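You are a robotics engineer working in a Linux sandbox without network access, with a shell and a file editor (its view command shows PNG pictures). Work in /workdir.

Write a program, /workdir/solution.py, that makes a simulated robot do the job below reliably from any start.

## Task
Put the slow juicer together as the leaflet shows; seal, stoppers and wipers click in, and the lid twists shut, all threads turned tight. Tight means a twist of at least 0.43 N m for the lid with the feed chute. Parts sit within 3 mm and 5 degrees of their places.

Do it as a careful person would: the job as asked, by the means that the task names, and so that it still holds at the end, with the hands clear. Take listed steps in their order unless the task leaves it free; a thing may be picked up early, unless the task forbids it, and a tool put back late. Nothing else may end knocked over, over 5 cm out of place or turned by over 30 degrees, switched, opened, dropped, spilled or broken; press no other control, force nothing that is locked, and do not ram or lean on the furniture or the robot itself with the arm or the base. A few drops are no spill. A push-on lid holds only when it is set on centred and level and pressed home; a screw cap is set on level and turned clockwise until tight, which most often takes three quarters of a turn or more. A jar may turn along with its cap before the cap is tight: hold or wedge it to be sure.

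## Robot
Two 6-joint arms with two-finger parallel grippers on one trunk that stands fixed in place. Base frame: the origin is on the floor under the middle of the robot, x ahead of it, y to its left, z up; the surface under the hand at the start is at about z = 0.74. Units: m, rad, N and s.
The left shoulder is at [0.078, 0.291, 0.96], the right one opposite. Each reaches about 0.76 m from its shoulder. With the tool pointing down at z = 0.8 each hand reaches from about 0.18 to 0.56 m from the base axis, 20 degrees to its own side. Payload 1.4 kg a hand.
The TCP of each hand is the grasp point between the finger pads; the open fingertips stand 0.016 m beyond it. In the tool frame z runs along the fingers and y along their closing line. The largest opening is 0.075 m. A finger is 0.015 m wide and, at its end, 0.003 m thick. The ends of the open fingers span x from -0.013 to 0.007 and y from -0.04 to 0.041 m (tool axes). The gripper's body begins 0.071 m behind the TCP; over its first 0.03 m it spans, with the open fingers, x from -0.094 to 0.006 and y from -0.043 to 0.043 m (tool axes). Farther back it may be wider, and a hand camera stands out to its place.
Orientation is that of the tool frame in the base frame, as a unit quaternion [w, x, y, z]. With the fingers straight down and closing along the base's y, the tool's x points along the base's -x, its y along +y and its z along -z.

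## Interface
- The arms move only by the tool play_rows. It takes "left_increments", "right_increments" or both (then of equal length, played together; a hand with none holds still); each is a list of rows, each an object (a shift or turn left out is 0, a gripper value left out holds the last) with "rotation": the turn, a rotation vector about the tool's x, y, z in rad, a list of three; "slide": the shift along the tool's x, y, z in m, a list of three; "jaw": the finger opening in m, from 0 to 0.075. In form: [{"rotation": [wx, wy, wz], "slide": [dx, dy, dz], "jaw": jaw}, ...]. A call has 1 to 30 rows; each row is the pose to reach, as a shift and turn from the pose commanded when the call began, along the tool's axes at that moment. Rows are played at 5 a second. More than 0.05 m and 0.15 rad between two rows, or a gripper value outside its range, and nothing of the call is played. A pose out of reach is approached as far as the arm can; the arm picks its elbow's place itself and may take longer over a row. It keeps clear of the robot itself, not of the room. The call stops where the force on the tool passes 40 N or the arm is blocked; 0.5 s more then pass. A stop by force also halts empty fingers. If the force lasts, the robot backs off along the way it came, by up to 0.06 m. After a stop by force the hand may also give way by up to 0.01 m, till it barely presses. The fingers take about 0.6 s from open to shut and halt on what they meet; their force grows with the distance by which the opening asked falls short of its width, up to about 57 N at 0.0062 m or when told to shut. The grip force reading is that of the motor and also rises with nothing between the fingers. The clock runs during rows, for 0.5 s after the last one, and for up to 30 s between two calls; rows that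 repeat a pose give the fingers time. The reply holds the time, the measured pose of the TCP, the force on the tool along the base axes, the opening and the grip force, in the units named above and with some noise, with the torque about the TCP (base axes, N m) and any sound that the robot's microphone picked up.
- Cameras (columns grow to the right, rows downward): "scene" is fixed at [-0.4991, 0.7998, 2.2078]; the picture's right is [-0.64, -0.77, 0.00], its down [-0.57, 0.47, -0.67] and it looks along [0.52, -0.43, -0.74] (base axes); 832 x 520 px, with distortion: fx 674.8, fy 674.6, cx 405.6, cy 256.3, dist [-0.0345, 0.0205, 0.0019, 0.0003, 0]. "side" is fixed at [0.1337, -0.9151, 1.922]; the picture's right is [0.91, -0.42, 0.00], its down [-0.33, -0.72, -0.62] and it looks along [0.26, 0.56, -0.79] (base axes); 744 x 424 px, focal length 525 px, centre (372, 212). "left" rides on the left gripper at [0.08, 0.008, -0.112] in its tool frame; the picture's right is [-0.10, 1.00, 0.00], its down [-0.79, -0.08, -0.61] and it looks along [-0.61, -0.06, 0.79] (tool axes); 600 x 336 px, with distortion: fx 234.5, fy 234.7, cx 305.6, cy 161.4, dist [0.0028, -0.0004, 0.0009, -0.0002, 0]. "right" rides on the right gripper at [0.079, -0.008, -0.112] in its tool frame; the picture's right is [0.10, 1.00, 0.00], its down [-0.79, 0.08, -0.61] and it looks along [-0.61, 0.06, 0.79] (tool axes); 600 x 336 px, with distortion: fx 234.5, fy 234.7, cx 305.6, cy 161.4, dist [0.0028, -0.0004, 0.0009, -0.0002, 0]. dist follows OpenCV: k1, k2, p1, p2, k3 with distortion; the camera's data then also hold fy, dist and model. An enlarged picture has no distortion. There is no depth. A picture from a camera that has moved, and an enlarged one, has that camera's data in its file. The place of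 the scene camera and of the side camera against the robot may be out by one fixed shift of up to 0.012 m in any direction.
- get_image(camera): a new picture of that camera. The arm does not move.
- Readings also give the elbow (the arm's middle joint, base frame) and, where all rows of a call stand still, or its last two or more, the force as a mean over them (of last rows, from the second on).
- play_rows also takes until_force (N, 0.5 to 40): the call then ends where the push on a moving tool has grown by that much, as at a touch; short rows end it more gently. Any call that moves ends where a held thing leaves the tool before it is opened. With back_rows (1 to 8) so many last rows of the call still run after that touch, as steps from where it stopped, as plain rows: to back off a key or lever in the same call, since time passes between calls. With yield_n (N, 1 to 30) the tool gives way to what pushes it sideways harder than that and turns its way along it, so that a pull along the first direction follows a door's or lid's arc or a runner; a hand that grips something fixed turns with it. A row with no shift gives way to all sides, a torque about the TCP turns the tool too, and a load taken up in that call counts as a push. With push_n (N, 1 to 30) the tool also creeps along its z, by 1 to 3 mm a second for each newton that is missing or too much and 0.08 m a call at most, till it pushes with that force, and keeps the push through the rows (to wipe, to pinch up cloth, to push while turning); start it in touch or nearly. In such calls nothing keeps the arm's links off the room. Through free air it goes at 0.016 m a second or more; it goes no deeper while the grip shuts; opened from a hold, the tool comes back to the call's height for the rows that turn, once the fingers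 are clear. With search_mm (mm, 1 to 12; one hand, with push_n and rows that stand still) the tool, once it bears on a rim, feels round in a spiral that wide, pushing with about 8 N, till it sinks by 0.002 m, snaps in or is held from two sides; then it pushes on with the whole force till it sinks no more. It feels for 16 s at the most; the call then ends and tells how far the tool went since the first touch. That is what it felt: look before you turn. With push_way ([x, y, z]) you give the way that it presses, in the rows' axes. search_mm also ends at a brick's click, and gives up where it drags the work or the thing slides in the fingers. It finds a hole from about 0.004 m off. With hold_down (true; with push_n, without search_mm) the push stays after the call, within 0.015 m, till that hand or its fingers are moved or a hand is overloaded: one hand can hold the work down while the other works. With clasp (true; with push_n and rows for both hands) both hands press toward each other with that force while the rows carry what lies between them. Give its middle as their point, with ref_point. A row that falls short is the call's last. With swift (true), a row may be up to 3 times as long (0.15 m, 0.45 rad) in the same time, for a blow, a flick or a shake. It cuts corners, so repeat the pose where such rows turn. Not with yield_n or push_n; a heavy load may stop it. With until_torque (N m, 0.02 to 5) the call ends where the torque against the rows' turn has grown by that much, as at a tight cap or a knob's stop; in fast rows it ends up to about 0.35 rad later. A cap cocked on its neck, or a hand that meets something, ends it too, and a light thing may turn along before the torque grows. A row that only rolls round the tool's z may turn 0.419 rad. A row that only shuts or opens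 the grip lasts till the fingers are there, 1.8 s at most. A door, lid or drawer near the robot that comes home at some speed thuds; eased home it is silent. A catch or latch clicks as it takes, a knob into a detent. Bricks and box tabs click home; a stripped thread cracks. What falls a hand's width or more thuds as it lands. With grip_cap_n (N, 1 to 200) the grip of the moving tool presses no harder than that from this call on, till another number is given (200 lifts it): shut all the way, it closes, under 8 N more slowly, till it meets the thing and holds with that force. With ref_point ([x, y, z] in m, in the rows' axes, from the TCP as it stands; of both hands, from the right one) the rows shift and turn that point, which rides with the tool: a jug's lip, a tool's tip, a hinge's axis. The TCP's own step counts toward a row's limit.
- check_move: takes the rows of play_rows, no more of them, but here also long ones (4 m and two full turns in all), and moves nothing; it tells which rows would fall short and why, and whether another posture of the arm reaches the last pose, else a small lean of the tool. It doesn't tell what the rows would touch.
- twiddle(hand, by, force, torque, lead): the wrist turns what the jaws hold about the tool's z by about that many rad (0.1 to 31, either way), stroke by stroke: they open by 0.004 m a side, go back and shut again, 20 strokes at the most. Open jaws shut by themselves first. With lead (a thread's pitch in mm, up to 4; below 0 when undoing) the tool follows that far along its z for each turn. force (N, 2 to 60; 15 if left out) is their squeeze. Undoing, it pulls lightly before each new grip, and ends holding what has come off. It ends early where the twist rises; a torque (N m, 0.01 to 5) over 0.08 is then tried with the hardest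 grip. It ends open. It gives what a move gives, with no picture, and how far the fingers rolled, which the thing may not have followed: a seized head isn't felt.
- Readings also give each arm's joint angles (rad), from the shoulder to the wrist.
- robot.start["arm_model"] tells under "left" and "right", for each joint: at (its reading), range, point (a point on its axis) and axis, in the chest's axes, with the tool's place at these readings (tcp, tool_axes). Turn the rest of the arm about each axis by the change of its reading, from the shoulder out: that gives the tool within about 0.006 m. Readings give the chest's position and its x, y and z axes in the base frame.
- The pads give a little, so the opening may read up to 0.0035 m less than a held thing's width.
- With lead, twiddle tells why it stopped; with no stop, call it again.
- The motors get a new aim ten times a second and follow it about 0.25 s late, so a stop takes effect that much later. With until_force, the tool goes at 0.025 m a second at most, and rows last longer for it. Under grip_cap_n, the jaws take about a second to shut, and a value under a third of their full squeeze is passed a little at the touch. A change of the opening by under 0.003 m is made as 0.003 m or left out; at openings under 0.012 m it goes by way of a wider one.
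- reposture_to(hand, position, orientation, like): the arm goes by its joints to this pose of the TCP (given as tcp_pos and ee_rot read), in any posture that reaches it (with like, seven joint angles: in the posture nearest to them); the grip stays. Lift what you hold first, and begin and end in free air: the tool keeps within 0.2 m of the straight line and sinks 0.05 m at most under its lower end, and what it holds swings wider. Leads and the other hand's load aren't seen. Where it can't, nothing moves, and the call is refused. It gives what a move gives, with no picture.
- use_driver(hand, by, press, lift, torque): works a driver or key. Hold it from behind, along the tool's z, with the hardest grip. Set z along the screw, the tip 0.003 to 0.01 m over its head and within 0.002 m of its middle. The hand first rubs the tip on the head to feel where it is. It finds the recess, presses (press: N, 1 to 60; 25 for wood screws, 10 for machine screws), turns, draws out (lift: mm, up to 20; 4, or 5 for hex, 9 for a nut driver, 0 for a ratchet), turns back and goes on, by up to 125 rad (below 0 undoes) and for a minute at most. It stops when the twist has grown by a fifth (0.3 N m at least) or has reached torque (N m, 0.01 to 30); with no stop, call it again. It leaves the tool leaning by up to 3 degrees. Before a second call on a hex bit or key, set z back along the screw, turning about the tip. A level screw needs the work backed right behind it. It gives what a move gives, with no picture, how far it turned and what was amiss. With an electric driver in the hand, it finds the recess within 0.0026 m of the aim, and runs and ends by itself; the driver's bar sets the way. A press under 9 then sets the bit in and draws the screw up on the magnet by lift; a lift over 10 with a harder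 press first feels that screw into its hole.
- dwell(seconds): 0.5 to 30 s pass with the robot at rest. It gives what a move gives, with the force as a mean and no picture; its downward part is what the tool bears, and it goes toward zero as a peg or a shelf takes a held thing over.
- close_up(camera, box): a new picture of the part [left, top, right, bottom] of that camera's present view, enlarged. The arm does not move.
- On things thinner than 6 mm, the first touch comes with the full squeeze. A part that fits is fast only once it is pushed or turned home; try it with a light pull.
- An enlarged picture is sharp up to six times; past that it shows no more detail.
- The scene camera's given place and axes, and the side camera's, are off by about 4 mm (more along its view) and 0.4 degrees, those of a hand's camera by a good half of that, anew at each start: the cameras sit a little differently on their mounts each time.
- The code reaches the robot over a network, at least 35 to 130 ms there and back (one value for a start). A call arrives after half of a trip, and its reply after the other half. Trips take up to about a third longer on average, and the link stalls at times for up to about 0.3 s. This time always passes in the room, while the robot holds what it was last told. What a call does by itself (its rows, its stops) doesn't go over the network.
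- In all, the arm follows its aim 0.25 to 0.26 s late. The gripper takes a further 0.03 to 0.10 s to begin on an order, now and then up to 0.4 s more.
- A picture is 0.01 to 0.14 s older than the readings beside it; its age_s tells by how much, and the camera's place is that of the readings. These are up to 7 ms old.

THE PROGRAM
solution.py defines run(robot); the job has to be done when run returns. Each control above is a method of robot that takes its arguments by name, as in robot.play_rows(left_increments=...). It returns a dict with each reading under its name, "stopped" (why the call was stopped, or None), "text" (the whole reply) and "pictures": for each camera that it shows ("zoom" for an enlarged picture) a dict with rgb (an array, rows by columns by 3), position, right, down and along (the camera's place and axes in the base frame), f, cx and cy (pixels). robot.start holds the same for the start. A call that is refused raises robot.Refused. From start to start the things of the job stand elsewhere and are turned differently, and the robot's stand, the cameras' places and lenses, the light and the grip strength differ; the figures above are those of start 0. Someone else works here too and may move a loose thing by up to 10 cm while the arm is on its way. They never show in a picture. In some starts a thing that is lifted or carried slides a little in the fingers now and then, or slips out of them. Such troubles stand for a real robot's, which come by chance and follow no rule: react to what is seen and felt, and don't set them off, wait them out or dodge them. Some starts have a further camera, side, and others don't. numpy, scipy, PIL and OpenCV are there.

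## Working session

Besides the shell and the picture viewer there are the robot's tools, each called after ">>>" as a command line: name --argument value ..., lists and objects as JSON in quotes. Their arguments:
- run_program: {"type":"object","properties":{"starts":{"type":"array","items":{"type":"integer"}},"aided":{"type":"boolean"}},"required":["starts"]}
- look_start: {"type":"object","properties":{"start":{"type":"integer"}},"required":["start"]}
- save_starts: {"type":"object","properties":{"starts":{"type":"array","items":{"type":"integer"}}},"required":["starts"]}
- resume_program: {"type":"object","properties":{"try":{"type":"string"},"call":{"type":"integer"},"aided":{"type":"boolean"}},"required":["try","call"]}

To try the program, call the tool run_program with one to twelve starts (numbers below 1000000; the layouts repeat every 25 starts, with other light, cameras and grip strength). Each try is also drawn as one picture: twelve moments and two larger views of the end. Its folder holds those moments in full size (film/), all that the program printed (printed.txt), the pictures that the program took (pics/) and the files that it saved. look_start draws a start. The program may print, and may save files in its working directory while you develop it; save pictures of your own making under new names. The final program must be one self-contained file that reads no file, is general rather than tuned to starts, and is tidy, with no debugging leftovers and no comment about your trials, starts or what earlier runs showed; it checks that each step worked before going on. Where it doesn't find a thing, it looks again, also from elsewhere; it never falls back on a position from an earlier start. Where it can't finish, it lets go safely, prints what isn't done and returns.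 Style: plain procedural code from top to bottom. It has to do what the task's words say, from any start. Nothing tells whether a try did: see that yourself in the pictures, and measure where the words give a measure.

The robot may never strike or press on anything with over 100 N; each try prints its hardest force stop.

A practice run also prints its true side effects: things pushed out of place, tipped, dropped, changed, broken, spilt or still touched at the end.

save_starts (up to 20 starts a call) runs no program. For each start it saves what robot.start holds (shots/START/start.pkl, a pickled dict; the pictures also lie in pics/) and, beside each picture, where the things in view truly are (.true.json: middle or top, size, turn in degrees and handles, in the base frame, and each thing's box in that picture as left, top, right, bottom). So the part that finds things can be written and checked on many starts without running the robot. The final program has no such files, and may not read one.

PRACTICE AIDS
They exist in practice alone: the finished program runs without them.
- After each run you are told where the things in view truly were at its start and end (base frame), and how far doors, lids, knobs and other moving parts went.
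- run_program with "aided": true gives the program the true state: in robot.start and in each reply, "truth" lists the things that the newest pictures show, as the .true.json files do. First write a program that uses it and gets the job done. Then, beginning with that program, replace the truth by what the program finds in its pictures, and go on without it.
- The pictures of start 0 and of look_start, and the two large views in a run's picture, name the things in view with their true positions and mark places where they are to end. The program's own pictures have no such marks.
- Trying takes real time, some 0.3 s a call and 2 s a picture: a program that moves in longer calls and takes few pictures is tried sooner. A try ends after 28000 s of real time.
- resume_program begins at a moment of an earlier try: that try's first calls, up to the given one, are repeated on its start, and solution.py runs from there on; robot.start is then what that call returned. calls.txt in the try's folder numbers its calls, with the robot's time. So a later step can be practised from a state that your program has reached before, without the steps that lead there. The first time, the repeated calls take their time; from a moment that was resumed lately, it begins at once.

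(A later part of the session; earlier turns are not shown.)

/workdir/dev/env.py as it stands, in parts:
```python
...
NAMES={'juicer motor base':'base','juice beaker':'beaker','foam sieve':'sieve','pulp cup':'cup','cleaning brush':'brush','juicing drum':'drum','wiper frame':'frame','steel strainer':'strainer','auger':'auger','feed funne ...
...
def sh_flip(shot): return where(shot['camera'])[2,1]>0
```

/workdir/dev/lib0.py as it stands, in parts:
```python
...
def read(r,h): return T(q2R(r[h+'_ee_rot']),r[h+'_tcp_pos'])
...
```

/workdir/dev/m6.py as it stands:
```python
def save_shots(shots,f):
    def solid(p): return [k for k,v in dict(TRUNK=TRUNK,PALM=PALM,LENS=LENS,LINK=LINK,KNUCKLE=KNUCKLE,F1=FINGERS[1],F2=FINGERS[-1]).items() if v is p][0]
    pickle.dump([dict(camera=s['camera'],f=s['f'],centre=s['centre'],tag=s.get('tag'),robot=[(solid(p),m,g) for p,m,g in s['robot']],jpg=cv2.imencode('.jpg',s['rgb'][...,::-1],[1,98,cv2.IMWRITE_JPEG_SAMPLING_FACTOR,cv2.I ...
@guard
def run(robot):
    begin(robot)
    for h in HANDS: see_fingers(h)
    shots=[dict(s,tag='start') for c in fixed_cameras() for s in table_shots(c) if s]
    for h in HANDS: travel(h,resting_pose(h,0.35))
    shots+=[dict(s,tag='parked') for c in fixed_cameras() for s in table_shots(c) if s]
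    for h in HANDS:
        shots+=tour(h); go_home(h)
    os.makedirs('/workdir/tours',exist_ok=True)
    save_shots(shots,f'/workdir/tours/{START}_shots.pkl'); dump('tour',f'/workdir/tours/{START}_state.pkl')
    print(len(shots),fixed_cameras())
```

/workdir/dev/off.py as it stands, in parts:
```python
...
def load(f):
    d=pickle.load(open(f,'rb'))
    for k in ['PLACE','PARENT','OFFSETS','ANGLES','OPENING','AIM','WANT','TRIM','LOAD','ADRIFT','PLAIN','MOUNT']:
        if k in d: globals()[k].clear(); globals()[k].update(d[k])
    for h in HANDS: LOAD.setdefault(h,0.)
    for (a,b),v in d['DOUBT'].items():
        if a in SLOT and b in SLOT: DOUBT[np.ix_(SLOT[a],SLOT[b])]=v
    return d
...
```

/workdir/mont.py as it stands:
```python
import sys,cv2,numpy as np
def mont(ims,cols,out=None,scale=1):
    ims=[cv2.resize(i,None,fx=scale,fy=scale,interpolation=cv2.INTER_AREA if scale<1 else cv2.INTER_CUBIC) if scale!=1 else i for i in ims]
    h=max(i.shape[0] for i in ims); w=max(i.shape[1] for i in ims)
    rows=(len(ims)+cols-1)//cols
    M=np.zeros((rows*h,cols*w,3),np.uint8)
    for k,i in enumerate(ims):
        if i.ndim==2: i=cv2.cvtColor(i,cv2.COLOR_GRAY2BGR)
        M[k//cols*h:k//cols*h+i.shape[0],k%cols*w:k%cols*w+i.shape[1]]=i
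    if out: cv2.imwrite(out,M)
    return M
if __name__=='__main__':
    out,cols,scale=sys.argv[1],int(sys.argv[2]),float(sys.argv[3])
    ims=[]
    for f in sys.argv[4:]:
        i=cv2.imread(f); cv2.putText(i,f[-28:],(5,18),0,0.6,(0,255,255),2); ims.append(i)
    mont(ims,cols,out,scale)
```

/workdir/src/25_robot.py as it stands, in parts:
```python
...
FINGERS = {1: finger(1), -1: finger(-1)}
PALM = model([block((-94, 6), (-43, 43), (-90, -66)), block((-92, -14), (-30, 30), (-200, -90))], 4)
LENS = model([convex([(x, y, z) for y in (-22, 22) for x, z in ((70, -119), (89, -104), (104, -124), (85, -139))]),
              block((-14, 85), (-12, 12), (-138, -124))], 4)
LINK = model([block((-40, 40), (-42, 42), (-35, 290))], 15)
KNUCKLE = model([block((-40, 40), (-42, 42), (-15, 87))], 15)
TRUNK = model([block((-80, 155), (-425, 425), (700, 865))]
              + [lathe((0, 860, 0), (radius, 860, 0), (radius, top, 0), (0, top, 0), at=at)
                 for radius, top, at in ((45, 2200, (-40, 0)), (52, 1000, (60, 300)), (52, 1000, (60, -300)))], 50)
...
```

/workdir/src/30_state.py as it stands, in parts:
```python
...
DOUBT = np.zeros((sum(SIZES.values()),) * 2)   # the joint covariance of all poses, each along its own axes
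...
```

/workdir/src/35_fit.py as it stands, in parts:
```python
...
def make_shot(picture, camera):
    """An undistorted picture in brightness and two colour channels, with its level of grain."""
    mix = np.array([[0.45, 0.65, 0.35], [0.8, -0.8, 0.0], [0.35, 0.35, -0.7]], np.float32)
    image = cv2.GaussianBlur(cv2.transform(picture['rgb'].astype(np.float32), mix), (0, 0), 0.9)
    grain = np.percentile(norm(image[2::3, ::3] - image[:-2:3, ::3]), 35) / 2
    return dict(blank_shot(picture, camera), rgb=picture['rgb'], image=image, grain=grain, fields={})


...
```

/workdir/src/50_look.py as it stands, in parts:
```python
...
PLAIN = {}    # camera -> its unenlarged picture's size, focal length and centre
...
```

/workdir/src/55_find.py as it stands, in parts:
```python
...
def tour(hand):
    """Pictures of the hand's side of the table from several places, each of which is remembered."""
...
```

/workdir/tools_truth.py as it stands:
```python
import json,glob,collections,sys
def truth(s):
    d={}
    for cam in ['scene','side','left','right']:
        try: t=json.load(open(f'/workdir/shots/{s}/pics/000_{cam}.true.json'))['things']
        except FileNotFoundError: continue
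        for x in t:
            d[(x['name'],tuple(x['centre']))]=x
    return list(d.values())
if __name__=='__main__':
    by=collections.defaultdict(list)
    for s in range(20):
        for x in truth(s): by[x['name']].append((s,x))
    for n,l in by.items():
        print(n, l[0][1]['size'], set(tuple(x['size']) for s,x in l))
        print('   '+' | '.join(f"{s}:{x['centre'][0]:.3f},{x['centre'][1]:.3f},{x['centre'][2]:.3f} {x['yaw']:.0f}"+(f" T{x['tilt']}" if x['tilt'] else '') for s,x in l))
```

>>> run_program --starts '[25,26,27,28,29,30,31,32,33,41,42,43]'

```text
start 25: the program ran to its end; ended at 64 s after 108 calls; force stops 0; side effects: none; picture: runs/034_start25/film.png
truly, at the start (base frame, m): juicer motor base middle [0.48, -0.04, 0.827], turned -93.0 degrees; juice beaker middle [0.487, -0.286, 0.795], turned 78.0 degrees; foam sieve middle [0.368, -0.368, 0.762], turned -6.0 degrees; pulp cup middle [0.503, -0.394, 0.8], turned -70.0 degrees; cleaning brush middle [0.299, -0.323, 0.765], turned -1.0 degrees; juicing drum middle [0.6, 0.338, 0.786], turned -89.0 degrees; wiper frame middle [0.433, 0.473, 0.77], turned -174.0 degrees; steel strainer middle [0.413, 0.258, 0.777], turned -66.0 degrees; auger middle [0.488, -0.503, 0.773], turned -91.0 degrees; feed funnel middle [0.636, -0.443, 0.766], turned 179.0 degrees; food pusher middle [0.309, -0.529, 0.797], turned 96.0 degrees; shaft seal middle [0.326, 0.475, 0.76], turned 78.0 degrees; juice stopper middle [0.331, 0.358, 0.761], turned -53.0 degrees; pulp stopper middle [0.304, 0.157, 0.754], turned 69.0 degrees; silicone wiper middle [0.317, 0.275, 0.775], turned -89.0 degrees; silicone wiper middle [0.318, 0.22, 0.775], turned -89.0 degrees
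truly, at the end (base frame, m): juicer motor base middle [0.48, -0.04, 0.827], turned -93.0 degrees; juice beaker middle [0.487, -0.286, 0.795], turned 78.0 degrees; foam sieve middle [0.368, -0.368, 0.762], turned -6.0 degrees; pulp cup middle [0.503, -0.394, 0.8], turned -70.0 degrees; cleaning brush middle [0.299, -0.323, 0.765], turned -1.0 degrees; juicing drum middle [0.6, 0.338, 0.786], turned -89.0 degrees; wiper frame middle [0.433, 0.473, 0.77], turned -174.0 degrees; steel strainer middle [0.413, 0.258, 0.777], turned -66.0 degrees; auger middle [0.488, -0.503, 0.773], turned -91.0 degrees; feed funnel middle [0.636, -0.443, 0.766], turned 179.0 degrees; food pusher middle [0.309, -0.529, 0.797], turned 96.0 degrees; shaft seal middle [0.326, 0.475, 0.76], turned 78.0 degrees; juice stopper middle [0.331, 0.358, 0.761], turned -53.0 degrees; pulp stopper middle [0.304, 0.157, 0.754], turned 69.0 degrees; silicone wiper middle [0.317, 0.275, 0.775], turned -89.0 degrees; silicone wiper middle [0.318, 0.22, 0.775], turned -89.0 degrees

start 26: the program ran to its end; ended at 68 s after 108 calls; force stops 0; side effects: none; picture: runs/034_start26/film.png
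truly, at the start (base frame, m): juicer motor base middle [0.465, 0.019, 0.827], turned -22.0 degrees; juice beaker middle [0.392, -0.248, 0.795], turned -120.0 degrees; foam sieve middle [0.323, -0.373, 0.762], turned -89.0 degrees; pulp cup middle [0.428, -0.357, 0.8], turned -89.0 degrees; cleaning brush middle [0.255, -0.287, 0.765], turned 1.0 degrees; juicing drum middle [0.582, 0.387, 0.786], turned 74.0 degrees; wiper frame middle [0.38, 0.455, 0.77], turned -90.0 degrees; steel strainer middle [0.364, 0.305, 0.777], turned 100.0 degrees; auger middle [0.633, -0.508, 0.771], turned 25.0 degrees; feed funnel middle [0.647, -0.381, 0.763], turned 7.0 degrees; food pusher middle [0.313, -0.498, 0.797], turned 19.0 degrees; shaft seal middle [0.269, 0.509, 0.76], turned 106.0 degrees; juice stopper middle [0.416, 0.205, 0.753], turned -170.0 degrees; pulp stopper middle [0.252, 0.201, 0.754], turned 68.0 degrees; silicone wiper middle [0.257, 0.31, 0.775], turned -90.0 degrees; silicone wiper middle [0.257, 0.255, 0.775], turned -90.0 degrees
truly, at the end (base frame, m): juicer motor base middle [0.465, 0.019, 0.827], turned -22.0 degrees; juice beaker middle [0.392, -0.248, 0.795], turned -120.0 degrees; foam sieve middle [0.323, -0.373, 0.762], turned -89.0 degrees; pulp cup middle [0.428, -0.357, 0.8], turned -89.0 degrees; cleaning brush middle [0.255, -0.287, 0.765], turned 1.0 degrees; juicing drum middle [0.582, 0.387, 0.786], turned 74.0 degrees; wiper frame middle [0.38, 0.455, 0.77], turned -90.0 degrees; steel strainer middle [0.364, 0.305, 0.777], turned 100.0 degrees; auger middle [0.633, -0.508, 0.771], turned 25.0 degrees; feed funnel middle [0.647, -0.381, 0.763], turned 7.0 degrees; food pusher middle [0.313, -0.498, 0.797], turned 19.0 degrees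; shaft seal middle [0.269, 0.509, 0.76], turned 106.0 degrees; juice stopper middle [0.416, 0.205, 0.753], turned -170.0 degrees; pulp stopper middle [0.252, 0.201, 0.754], turned 68.0 degrees; silicone wiper middle [0.257, 0.31, 0.775], turned -90.0 degrees; silicone wiper middle [0.257, 0.255, 0.775], turned -90.0 degrees

start 27: the program ran to its end; ended at 66 s after 108 calls; force stops 0; side effects: none; picture: runs/034_start27/film.png
truly, at the start (base frame, m): juicer motor base middle [0.513, -0.074, 0.827], turned 1.0 degrees; juice beaker middle [0.35, -0.291, 0.795], turned 158.0 degrees; foam sieve middle [0.336, -0.463, 0.762], turned -93.0 degrees; pulp cup middle [0.435, -0.428, 0.8], turned -174.0 degrees; cleaning brush middle [0.275, -0.372, 0.765], turned -3.0 degrees; juicing drum middle [0.527, 0.302, 0.786], turned -91.0 degrees; wiper frame middle [0.367, 0.39, 0.77], turned -91.0 degrees; steel strainer middle [0.354, 0.158, 0.777], turned -111.0 degrees; auger middle [0.477, -0.615, 0.772], turned -131.0 degrees; feed funnel middle [0.658, -0.541, 0.762], turned -105.0 degrees; food pusher middle [0.292, -0.586, 0.797], turned 25.0 degrees; shaft seal middle [0.23, 0.419, 0.76], turned -114.0 degrees; juice stopper middle [0.252, 0.158, 0.761], turned 117.0 degrees; pulp stopper middle [0.251, 0.307, 0.761], turned -91.0 degrees; silicone wiper middle [0.242, 0.247, 0.775], turned -91.0 degrees; silicone wiper middle [0.241, 0.192, 0.775], turned -91.0 degrees
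truly, at the end (base frame, m): juicer motor base middle [0.513, -0.074, 0.827], turned 1.0 degrees; juice beaker middle [0.35, -0.291, 0.795], turned 158.0 degrees; foam sieve middle [0.336, -0.463, 0.762], turned -93.0 degrees; pulp cup middle [0.435, -0.428, 0.8], turned -174.0 degrees; cleaning brush middle [0.275, -0.372, 0.765], turned -3.0 degrees; juicing drum middle [0.527, 0.302, 0.786], turned -91.0 degrees; wiper frame middle [0.367, 0.39, 0.77], turned -91.0 degrees; steel strainer middle [0.354, 0.158, 0.777], turned -111.0 degrees; auger middle [0.477, -0.615, 0.772], turned -131.0 degrees; feed funnel middle [0.658, -0.541, 0.762], turned -105.0 degrees; food pusher middle [0.292, -0.586, 0.797], turned 25.0 degrees; shaft seal middle [0.23, 0.419, 0.76], turned -114.0 degrees; juice stopper middle [0.252, 0.158, 0.761], turned 117.0 degrees; pulp stopper middle [0.251, 0.307, 0.761], turned -91.0 degrees; silicone wiper middle [0.242, 0.247, 0.775], turned -91.0 degrees; silicone wiper middle [0.241, 0.192, 0.775], turned -91.0 degrees

start 28: the program ran to its end; ended at 62 s after 108 calls; force stops 0; side effects: none; picture: runs/034_start28/film.png
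truly, at the start (base frame, m): juicer motor base middle [0.481, 0.014, 0.827], turned 173.0 degrees; juice beaker middle [0.407, -0.221, 0.795], turned -1.0 degrees; foam sieve middle [0.32, -0.37, 0.762], turned -90.0 degrees; pulp cup middle [0.443, -0.326, 0.8], turned -81.0 degrees; cleaning brush middle [0.253, -0.283, 0.765], turned 0.0 degrees; juicing drum middle [0.589, 0.338, 0.786], turned -87.0 degrees; wiper frame middle [0.38, 0.471, 0.77], turned 99.0 degrees; steel strainer middle [0.379, 0.299, 0.777], turned -94.0 degrees; auger middle [0.409, -0.496, 0.773], turned 168.0 degrees; feed funnel middle [0.635, -0.433, 0.764], turned -90.0 degrees; food pusher middle [0.278, -0.473, 0.797], turned 120.0 degrees; shaft seal middle [0.269, 0.478, 0.76], turned -148.0 degrees; juice stopper middle [0.463, 0.312, 0.761], turned 172.0 degrees; pulp stopper middle [0.279, 0.357, 0.761], turned 123.0 degrees; silicone wiper middle [0.257, 0.323, 0.775], turned -94.0 degrees; silicone wiper middle [0.253, 0.268, 0.775], turned -94.0 degrees
truly, at the end (base frame, m): juicer motor base middle [0.481, 0.014, 0.827], turned 173.0 degrees; juice beaker middle [0.407, -0.221, 0.795], turned -1.0 degrees; foam sieve middle [0.32, -0.37, 0.762], turned -90.0 degrees; pulp cup middle [0.443, -0.326, 0.8], turned -81.0 degrees; cleaning brush middle [0.253, -0.283, 0.765], turned 0.0 degrees; juicing drum middle [0.589, 0.338, 0.786], turned -87.0 degrees; wiper frame middle [0.38, 0.471, 0.77], turned 99.0 degrees; steel strainer middle [0.379, 0.299, 0.777], turned -94.0 degrees; auger middle [0.409, -0.496, 0.773], turned 168.0 degrees; feed funnel middle [0.635, -0.433, 0.764], turned -90.0 degrees; food pusher middle [0.278, -0.473, 0.797], turned 120.0 degrees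; shaft seal middle [0.269, 0.478, 0.76], turned -148.0 degrees; juice stopper middle [0.463, 0.312, 0.761], turned 172.0 degrees; pulp stopper middle [0.279, 0.357, 0.761], turned 123.0 degrees; silicone wiper middle [0.257, 0.323, 0.775], turned -94.0 degrees; silicone wiper middle [0.253, 0.268, 0.775], turned -94.0 degrees

start 29: the program ran to its end; ended at 74 s after 108 calls; force stops 0; side effects: none; picture: runs/034_start29/film.png
truly, at the start (base frame, m): juicer motor base middle [0.382, -0.102, 0.827], turned 4.0 degrees; juice beaker middle [0.348, -0.34, 0.795], turned 123.0 degrees; foam sieve middle [0.333, -0.471, 0.762], turned -84.0 degrees; pulp cup middle [0.439, -0.455, 0.8], turned 102.0 degrees; cleaning brush middle [0.258, -0.39, 0.765], turned 6.0 degrees; juicing drum middle [0.542, 0.295, 0.786], turned -89.0 degrees; wiper frame middle [0.379, 0.377, 0.77], turned -89.0 degrees; steel strainer middle [0.383, 0.217, 0.777], turned -89.0 degrees; auger middle [0.467, -0.566, 0.773], turned 179.0 degrees; feed funnel middle [0.596, -0.492, 0.766], turned -75.0 degrees; food pusher middle [0.367, -0.563, 0.797], turned -84.0 degrees; shaft seal middle [0.264, 0.405, 0.76], turned -89.0 degrees; juice stopper middle [0.338, 0.113, 0.751], turned 167.0 degrees; pulp stopper middle [0.299, 0.276, 0.761], turned 39.0 degrees; silicone wiper middle [0.259, 0.229, 0.775], turned -89.0 degrees; silicone wiper middle [0.261, 0.174, 0.775], turned -89.0 degrees
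truly, at the end (base frame, m): juicer motor base middle [0.382, -0.102, 0.827], turned 4.0 degrees; juice beaker middle [0.348, -0.34, 0.795], turned 123.0 degrees; foam sieve middle [0.333, -0.471, 0.762], turned -84.0 degrees; pulp cup middle [0.439, -0.455, 0.8], turned 102.0 degrees; cleaning brush middle [0.258, -0.39, 0.765], turned 6.0 degrees; juicing drum middle [0.542, 0.295, 0.786], turned -89.0 degrees; wiper frame middle [0.379, 0.377, 0.77], turned -89.0 degrees; steel strainer middle [0.383, 0.217, 0.777], turned -89.0 degrees; auger middle [0.467, -0.566, 0.773], turned 179.0 degrees; feed funnel middle [0.596, -0.492, 0.766], turned -75.0 degrees; food pusher middle [0.367, -0.563, 0.797], turned -84.0 degrees; shaft seal middle [0.264, 0.405, 0.76], turned -89.0 degrees; juice stopper middle [0.338, 0.113, 0.751], turned 167.0 degrees; pulp stopper middle [0.299, 0.276, 0.761], turned 39.0 degrees; silicone wiper middle [0.259, 0.229, 0.775], turned -89.0 degrees; silicone wiper middle [0.261, 0.174, 0.775], turned -89.0 degrees

start 30: the program ran to its end; ended at 63 s after 108 calls; force stops 0; side effects: none; picture: runs/034_start30/film.png
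truly, at the start (base frame, m): juicer motor base middle [0.585, 0.032, 0.827], turned -20.0 degrees; juice beaker middle [0.54, -0.218, 0.795], turned -20.0 degrees; foam sieve middle [0.465, -0.353, 0.762], turned -94.0 degrees; pulp cup middle [0.57, -0.345, 0.8], turned -94.0 degrees; cleaning brush middle [0.404, -0.261, 0.765], turned -4.0 degrees; juicing drum middle [0.715, 0.405, 0.786], turned 105.0 degrees; wiper frame middle [0.53, 0.455, 0.77], turned -90.0 degrees; steel strainer middle [0.531, 0.333, 0.777], turned 0.0 degrees; auger middle [0.566, -0.46, 0.773], turned -150.0 degrees; feed funnel middle [0.699, -0.434, 0.766], turned -94.0 degrees; food pusher middle [0.381, -0.544, 0.762], turned 142.0 degrees; shaft seal middle [0.386, 0.538, 0.757], turned 179.0 degrees; juice stopper middle [0.433, 0.436, 0.761], turned -36.0 degrees; pulp stopper middle [0.484, 0.244, 0.761], turned -53.0 degrees; silicone wiper middle [0.407, 0.31, 0.775], turned -90.0 degrees; silicone wiper middle [0.407, 0.255, 0.775], turned -90.0 degrees
truly, at the end (base frame, m): juicer motor base middle [0.585, 0.032, 0.827], turned -20.0 degrees; juice beaker middle [0.54, -0.218, 0.795], turned -20.0 degrees; foam sieve middle [0.465, -0.353, 0.762], turned -94.0 degrees; pulp cup middle [0.57, -0.345, 0.8], turned -94.0 degrees; cleaning brush middle [0.404, -0.261, 0.765], turned -4.0 degrees; juicing drum middle [0.715, 0.405, 0.786], turned 105.0 degrees; wiper frame middle [0.53, 0.455, 0.77], turned -90.0 degrees; steel strainer middle [0.531, 0.333, 0.777], turned 0.0 degrees; auger middle [0.566, -0.46, 0.773], turned -150.0 degrees; feed funnel middle [0.699, -0.434, 0.766], turned -94.0 degrees; food pusher middle [0.381, -0.544, 0.762], turned 142.0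 degrees; shaft seal middle [0.386, 0.538, 0.757], turned 179.0 degrees; juice stopper middle [0.433, 0.436, 0.761], turned -36.0 degrees; pulp stopper middle [0.484, 0.244, 0.761], turned -53.0 degrees; silicone wiper middle [0.407, 0.31, 0.775], turned -90.0 degrees; silicone wiper middle [0.407, 0.255, 0.775], turned -90.0 degrees

start 31: the program ran to its end; ended at 62 s after 108 calls; force stops 0; side effects: none; picture: runs/034_start31/film.png
truly, at the start (base frame, m): juicer motor base middle [0.566, -0.034, 0.827], turned 9.0 degrees; juice beaker middle [0.569, -0.277, 0.795], turned -101.0 degrees; foam sieve middle [0.442, -0.423, 0.762], turned -83.0 degrees; pulp cup middle [0.545, -0.396, 0.8], turned -83.0 degrees; cleaning brush middle [0.366, -0.344, 0.765], turned 7.0 degrees; juicing drum middle [0.693, 0.296, 0.786], turned -92.0 degrees; wiper frame middle [0.503, 0.426, 0.77], turned -28.0 degrees; steel strainer middle [0.495, 0.237, 0.777], turned -87.0 degrees; auger middle [0.504, -0.531, 0.773], turned 33.0 degrees; feed funnel middle [0.735, -0.447, 0.766], turned 138.0 degrees; food pusher middle [0.388, -0.554, 0.797], turned -91.0 degrees; shaft seal middle [0.308, 0.337, 0.757], turned 138.0 degrees; juice stopper middle [0.433, 0.16, 0.761], turned -177.0 degrees; pulp stopper middle [0.578, 0.221, 0.761], turned -132.0 degrees; silicone wiper middle [0.355, 0.252, 0.775], turned -89.0 degrees; silicone wiper middle [0.356, 0.197, 0.775], turned -89.0 degrees
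truly, at the end (base frame, m): juicer motor base middle [0.566, -0.034, 0.827], turned 9.0 degrees; juice beaker middle [0.569, -0.277, 0.795], turned -101.0 degrees; foam sieve middle [0.442, -0.423, 0.762], turned -83.0 degrees; pulp cup middle [0.545, -0.396, 0.8], turned -83.0 degrees; cleaning brush middle [0.366, -0.344, 0.765], turned 7.0 degrees; juicing drum middle [0.693, 0.296, 0.786], turned -92.0 degrees; wiper frame middle [0.503, 0.426, 0.77], turned -28.0 degrees; steel strainer middle [0.495, 0.237, 0.777], turned -87.0 degrees; auger middle [0.504, -0.531, 0.773], turned 33.0 degrees; feed funnel middle [0.735, -0.447, 0.766], turned 138.0 degrees; food pusher middle [0.388, -0.554, 0.797], turned -91.0 degrees; shaft seal middle [0.308, 0.337, 0.757], turned 138.0 degrees; juice stopper middle [0.433, 0.16, 0.761], turned -177.0 degrees; pulp stopper middle [0.578, 0.221, 0.761], turned -132.0 degrees; silicone wiper middle [0.355, 0.252, 0.775], turned -89.0 degrees; silicone wiper middle [0.356, 0.197, 0.775], turned -89.0 degrees

start 32: the program ran to its end; ended at 71 s after 108 calls; force stops 0; side effects: none; picture: runs/034_start32/film.png
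truly, at the start (base frame, m): juicer motor base middle [0.492, 0.039, 0.827], turned 179.0 degrees; juice beaker middle [0.4, -0.174, 0.793], turned 71.0 degrees; foam sieve middle [0.32, -0.37, 0.762], turned -90.0 degrees; pulp cup middle [0.438, -0.321, 0.8], turned 139.0 degrees; cleaning brush middle [0.254, -0.282, 0.765], turned 0.0 degrees; juicing drum middle [0.583, 0.349, 0.786], turned -72.0 degrees; wiper frame middle [0.38, 0.524, 0.77], turned 97.0 degrees; steel strainer middle [0.415, 0.234, 0.777], turned 88.0 degrees; auger middle [0.514, -0.47, 0.773], turned 77.0 degrees; feed funnel middle [0.727, -0.407, 0.758], turned -108.0 degrees; food pusher middle [0.275, -0.57, 0.762], turned -178.0 degrees; shaft seal middle [0.218, 0.52, 0.757], turned 148.0 degrees; juice stopper middle [0.251, 0.222, 0.761], turned 153.0 degrees; pulp stopper middle [0.306, 0.237, 0.761], turned 66.0 degrees; silicone wiper middle [0.259, 0.31, 0.775], turned -90.0 degrees; silicone wiper middle [0.259, 0.255, 0.775], turned -90.0 degrees
truly, at the end (base frame, m): juicer motor base middle [0.492, 0.039, 0.827], turned 179.0 degrees; juice beaker middle [0.4, -0.174, 0.793], turned 71.0 degrees; foam sieve middle [0.32, -0.37, 0.762], turned -90.0 degrees; pulp cup middle [0.438, -0.321, 0.8], turned 139.0 degrees; cleaning brush middle [0.254, -0.282, 0.765], turned 0.0 degrees; juicing drum middle [0.583, 0.349, 0.786], turned -72.0 degrees; wiper frame middle [0.38, 0.524, 0.77], turned 97.0 degrees; steel strainer middle [0.415, 0.234, 0.777], turned 88.0 degrees; auger middle [0.514, -0.47, 0.773], turned 77.0 degrees; feed funnel middle [0.727, -0.407, 0.758], turned -108.0 degrees; food pusher middle [0.275, -0.57, 0.762], turned -178.0 degrees; shaft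 seal middle [0.218, 0.52, 0.757], turned 148.0 degrees; juice stopper middle [0.251, 0.222, 0.761], turned 153.0 degrees; pulp stopper middle [0.306, 0.237, 0.761], turned 66.0 degrees; silicone wiper middle [0.259, 0.31, 0.775], turned -90.0 degrees; silicone wiper middle [0.259, 0.255, 0.775], turned -90.0 degrees

start 33: the program ran to its end; ended at 67 s after 108 calls; force stops 0; side effects: none; picture: runs/034_start33/film.png
truly, at the start (base frame, m): juicer motor base middle [0.435, 0.008, 0.827], turned -180.0 degrees; juice beaker middle [0.348, -0.228, 0.795], turned -92.0 degrees; foam sieve middle [0.316, -0.367, 0.762], turned -92.0 degrees; pulp cup middle [0.413, -0.369, 0.8], turned 179.0 degrees; cleaning brush middle [0.253, -0.277, 0.765], turned -2.0 degrees; juicing drum middle [0.614, 0.254, 0.786], turned -96.0 degrees; wiper frame middle [0.38, 0.455, 0.77], turned -90.0 degrees; steel strainer middle [0.339, 0.282, 0.777], turned 9.0 degrees; auger middle [0.437, -0.462, 0.773], turned -92.0 degrees; feed funnel middle [0.579, -0.429, 0.766], turned -124.0 degrees; food pusher middle [0.343, -0.575, 0.762], turned 21.0 degrees; shaft seal middle [0.262, 0.545, 0.758], turned -160.0 degrees; juice stopper middle [0.242, 0.428, 0.761], turned 127.0 degrees; pulp stopper middle [0.426, 0.364, 0.761], turned -89.0 degrees; silicone wiper middle [0.257, 0.31, 0.775], turned -90.0 degrees; silicone wiper middle [0.257, 0.255, 0.775], turned -90.0 degrees
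truly, at the end (base frame, m): juicer motor base middle [0.435, 0.008, 0.827], turned -180.0 degrees; juice beaker middle [0.348, -0.228, 0.795], turned -92.0 degrees; foam sieve middle [0.316, -0.367, 0.762], turned -92.0 degrees; pulp cup middle [0.413, -0.369, 0.8], turned 179.0 degrees; cleaning brush middle [0.253, -0.277, 0.765], turned -2.0 degrees; juicing drum middle [0.614, 0.254, 0.786], turned -96.0 degrees; wiper frame middle [0.38, 0.455, 0.77], turned -90.0 degrees; steel strainer middle [0.339, 0.282, 0.777], turned 9.0 degrees; auger middle [0.437, -0.462, 0.773], turned -92.0 degrees; feed funnel middle [0.579, -0.429, 0.766], turned -124.0 degrees; food pusher middle [0.343, -0.575, 0.762], turned 21.0 degrees; shaft seal middle [0.262, 0.545, 0.758], turned -160.0 degrees; juice stopper middle [0.242, 0.428, 0.761], turned 127.0 degrees; pulp stopper middle [0.426, 0.364, 0.761], turned -89.0 degrees; silicone wiper middle [0.257, 0.31, 0.775], turned -90.0 degrees; silicone wiper middle [0.257, 0.255, 0.775], turned -90.0 degrees

start 41: the program ran to its end; ended at 67 s after 108 calls; force stops 0; side effects: none; picture: runs/034_start41/film.png
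truly, at the start (base frame, m): juicer motor base middle [0.542, -0.055, 0.827], turned 160.0 degrees; juice beaker middle [0.551, -0.291, 0.795], turned -90.0 degrees; foam sieve middle [0.421, -0.414, 0.762], turned -90.0 degrees; pulp cup middle [0.525, -0.399, 0.8], turned -90.0 degrees; cleaning brush middle [0.354, -0.327, 0.765], turned 0.0 degrees; juicing drum middle [0.673, 0.346, 0.786], turned 78.0 degrees; wiper frame middle [0.482, 0.428, 0.77], turned -88.0 degrees; steel strainer middle [0.468, 0.289, 0.777], turned -97.0 degrees; auger middle [0.546, -0.504, 0.773], turned -90.0 degrees; feed funnel middle [0.69, -0.483, 0.766], turned -66.0 degrees; food pusher middle [0.406, -0.533, 0.797], turned 138.0 degrees; shaft seal middle [0.342, 0.454, 0.76], turned 60.0 degrees; juice stopper middle [0.347, 0.186, 0.761], turned -151.0 degrees; pulp stopper middle [0.418, 0.172, 0.754], turned -38.0 degrees; silicone wiper middle [0.364, 0.28, 0.775], turned -88.0 degrees; silicone wiper middle [0.365, 0.225, 0.775], turned -88.0 degrees
truly, at the end (base frame, m): juicer motor base middle [0.542, -0.055, 0.827], turned 160.0 degrees; juice beaker middle [0.551, -0.291, 0.795], turned -90.0 degrees; foam sieve middle [0.421, -0.414, 0.762], turned -90.0 degrees; pulp cup middle [0.525, -0.399, 0.8], turned -90.0 degrees; cleaning brush middle [0.354, -0.327, 0.765], turned 0.0 degrees; juicing drum middle [0.673, 0.346, 0.786], turned 78.0 degrees; wiper frame middle [0.482, 0.428, 0.77], turned -88.0 degrees; steel strainer middle [0.468, 0.289, 0.777], turned -97.0 degrees; auger middle [0.546, -0.504, 0.773], turned -90.0 degrees; feed funnel middle [0.69, -0.483, 0.766], turned -66.0 degrees; food pusher middle [0.406, -0.533, 0.797], turned 138.0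 degrees; shaft seal middle [0.342, 0.454, 0.76], turned 60.0 degrees; juice stopper middle [0.347, 0.186, 0.761], turned -151.0 degrees; pulp stopper middle [0.418, 0.172, 0.754], turned -38.0 degrees; silicone wiper middle [0.364, 0.28, 0.775], turned -88.0 degrees; silicone wiper middle [0.365, 0.225, 0.775], turned -88.0 degrees

start 42: the program ran to its end; ended at 63 s after 108 calls; force stops 0; side effects: none; picture: runs/034_start42/film.png
truly, at the start (base frame, m): juicer motor base middle [0.504, -0.001, 0.827], turned 5.0 degrees; juice beaker middle [0.473, -0.298, 0.795], turned -118.0 degrees; foam sieve middle [0.36, -0.411, 0.762], turned -85.0 degrees; pulp cup middle [0.486, -0.435, 0.8], turned -5.0 degrees; cleaning brush middle [0.295, -0.377, 0.765], turned 5.0 degrees; juicing drum middle [0.65, 0.324, 0.786], turned 92.0 degrees; wiper frame middle [0.464, 0.461, 0.77], turned 4.0 degrees; steel strainer middle [0.452, 0.269, 0.777], turned 162.0 degrees; auger middle [0.489, -0.552, 0.773], turned -98.0 degrees; feed funnel middle [0.688, -0.508, 0.764], turned 13.0 degrees; food pusher middle [0.323, -0.556, 0.797], turned 53.0 degrees; shaft seal middle [0.315, 0.495, 0.758], turned 128.0 degrees; juice stopper middle [0.306, 0.297, 0.761], turned -123.0 degrees; pulp stopper middle [0.391, 0.141, 0.753], turned -167.0 degrees; silicone wiper middle [0.307, 0.26, 0.775], turned -90.0 degrees; silicone wiper middle [0.307, 0.205, 0.775], turned -90.0 degrees
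truly, at the end (base frame, m): juicer motor base middle [0.504, -0.001, 0.827], turned 5.0 degrees; juice beaker middle [0.473, -0.298, 0.795], turned -118.0 degrees; foam sieve middle [0.36, -0.411, 0.762], turned -85.0 degrees; pulp cup middle [0.486, -0.435, 0.8], turned -5.0 degrees; cleaning brush middle [0.295, -0.377, 0.765], turned 5.0 degrees; juicing drum middle [0.65, 0.324, 0.786], turned 92.0 degrees; wiper frame middle [0.464, 0.461, 0.77], turned 4.0 degrees; steel strainer middle [0.452, 0.269, 0.777], turned 162.0 degrees; auger middle [0.489, -0.552, 0.773], turned -98.0 degrees; feed funnel middle [0.688, -0.508, 0.764], turned 13.0 degrees; food pusher middle [0.323, -0.556, 0.797], turned 53.0 degrees; shaft seal middle [0.315, 0.495, 0.758], turned 128.0 degrees; juice stopper middle [0.306, 0.297, 0.761], turned -123.0 degrees; pulp stopper middle [0.391, 0.141, 0.753], turned -167.0 degrees; silicone wiper middle [0.307, 0.26, 0.775], turned -90.0 degrees; silicone wiper middle [0.307, 0.205, 0.775], turned -90.0 degrees

start 43: the program ran to its end; ended at 73 s after 108 calls; force stops 0; side effects: none; picture: runs/034_start43/film.png
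truly, at the start (base frame, m): juicer motor base middle [0.53, 0.022, 0.827], turned -164.0 degrees; juice beaker middle [0.42, -0.187, 0.795], turned 74.0 degrees; foam sieve middle [0.336, -0.375, 0.762], turned 79.0 degrees; pulp cup middle [0.479, -0.315, 0.8], turned -172.0 degrees; cleaning brush middle [0.35, -0.231, 0.765], turned -4.0 degrees; juicing drum middle [0.689, 0.366, 0.786], turned -72.0 degrees; wiper frame middle [0.505, 0.454, 0.77], turned -93.0 degrees; steel strainer middle [0.479, 0.322, 0.777], turned 13.0 degrees; auger middle [0.535, -0.461, 0.773], turned -166.0 degrees; feed funnel middle [0.644, -0.406, 0.766], turned -94.0 degrees; food pusher middle [0.45, -0.43, 0.797], turned 93.0 degrees; shaft seal middle [0.354, 0.499, 0.76], turned -20.0 degrees; juice stopper middle [0.389, 0.43, 0.761], turned -93.0 degrees; pulp stopper middle [0.455, 0.195, 0.754], turned -114.0 degrees; silicone wiper middle [0.374, 0.316, 0.775], turned -93.0 degrees; silicone wiper middle [0.371, 0.261, 0.775], turned -93.0 degrees
truly, at the end (base frame, m): juicer motor base middle [0.53, 0.022, 0.827], turned -164.0 degrees; juice beaker middle [0.42, -0.187, 0.795], turned 74.0 degrees; foam sieve middle [0.336, -0.375, 0.762], turned 79.0 degrees; pulp cup middle [0.479, -0.315, 0.8], turned -172.0 degrees; cleaning brush middle [0.35, -0.231, 0.765], turned -4.0 degrees; juicing drum middle [0.689, 0.366, 0.786], turned -72.0 degrees; wiper frame middle [0.505, 0.454, 0.77], turned -93.0 degrees; steel strainer middle [0.479, 0.322, 0.777], turned 13.0 degrees; auger middle [0.535, -0.461, 0.773], turned -166.0 degrees; feed funnel middle [0.644, -0.406, 0.766], turned -94.0 degrees; food pusher middle [0.45, -0.43, 0.797], turned 93.0 degrees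; shaft seal middle [0.354, 0.499, 0.76], turned -20.0 degrees; juice stopper middle [0.389, 0.43, 0.761], turned -93.0 degrees; pulp stopper middle [0.455, 0.195, 0.754], turned -114.0 degrees; silicone wiper middle [0.374, 0.316, 0.775], turned -93.0 degrees; silicone wiper middle [0.371, 0.261, 0.775], turned -93.0 degrees
```

```bash
cd /workdir && ls tours | wc -l; for d in runs/034_*; do grep -v "ov" $d/log.txt | cut -c1-150 | tr '\n' '|'; echo; done
```

```text
24
[108 64] 60 ['scene', 'side']|[108 64] END real 68 cpu 4|
[108 68] 60 ['scene', 'side']|[108 68] END real 69 cpu 4|
[108 66] 60 ['scene', 'side']|[108 66] END real 75 cpu 4|
[108 62] 60 ['scene', 'side']|[108 62] END real 66 cpu 4|
[108 74] 60 ['scene', 'side']|[108 74] END real 77 cpu 4|
[108 63] 60 ['scene', 'side']|[108 63] END real 72 cpu 4|
[108 62] 60 ['scene', 'side']|[108 62] END real 80 cpu 4|
[108 71] 60 ['scene', 'side']|[108 71] END real 73 cpu 4|
[108 67] 60 ['scene', 'side']|[108 67] END real 70 cpu 4|
[108 67] 60 ['scene', 'side']|[108 67] END real 74 cpu 4|
[108 63] 60 ['scene', 'side']|[108 63] END real 73 cpu 4|
[108 73] 60 ['scene', 'side']|[108 73] END real 83 cpu 4|
```

```bash
cd /workdir && cat > dev/tour.py <<'E'
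"""exec this: offline access to saved tours"""
exec(open('/workdir/dev/off.py').read())
from tools_truth import truth
STARTS=[25,26,27,28,29,30,31,32,33,41,42,43]
def load_tour(s,cams=('scene','side'),tags=('parked',None)):
    DOUBT[:]=0; load(f'/workdir/tours/{s}_state.pkl'); S=dict(TRUNK=TRUNK,PALM=PALM,LENS=LENS,LINK=LINK,KNUCKLE=KNUCKLE,F1=FINGERS[1],F2=FINGERS[-1]); out=[]
    for d in pickle.load(open(f'/workdir/tours/{s}_shots.pkl','rb')):
        if d['tag'] in tags and (d['tag'] is None or d['camera'] in cams):
            sh=make_shot(dict(rgb=cv2.imdecode(d['jpg'],1)[...,::-1].copy(),f=d['f'],cx=d['centre'][0],cy=d['centre'][1]),'scene')
            sh.update(camera=d['camera'],robot=[(S[k],m,g) for k,m,g in d['robot']]); out.append(sh)
    for c in('scene','side'):
        if c not in cams: PLAIN.pop(c)
    return out
def true_middles(s):
    out={}; w=[]
    for t in truth(s%25):
        n=NAMES.get(t['name'])
        if n: out[n]=t
        else: w.append(t)
    for k,t in enumerate(sorted(w,key=lambda t:t['centre'][1])): out[f'wiper {k+1}']=t
    return out
def upright(sh):
    im=sh['rgb'][...,::-1]; return (im[::-1,::-1] if sh_flip(sh) else im).copy()
E
cat > /tmp/a.py <<'E'
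exec(open('/workdir/dev/tour.py').read())
sh=load_tour(43); H=[s for s in sh if 'view' in s['camera']]
ims=[]
for k in range(12):
    a,b,c=H[3*k:3*k+3]; im=np.hstack([upright(c)[:,:300],upright(b),upright(a)[:,300:]]); cv2.putText(im,a['camera'],(5,20),0,0.8,(255,0,255),2); ims.append(im)
mont([ims[k//2+6*(k%2)] for k in range(12)],2,'v/a.png',0.58)
E
python3 /tmp/a.py
```

```text
(no output)
```

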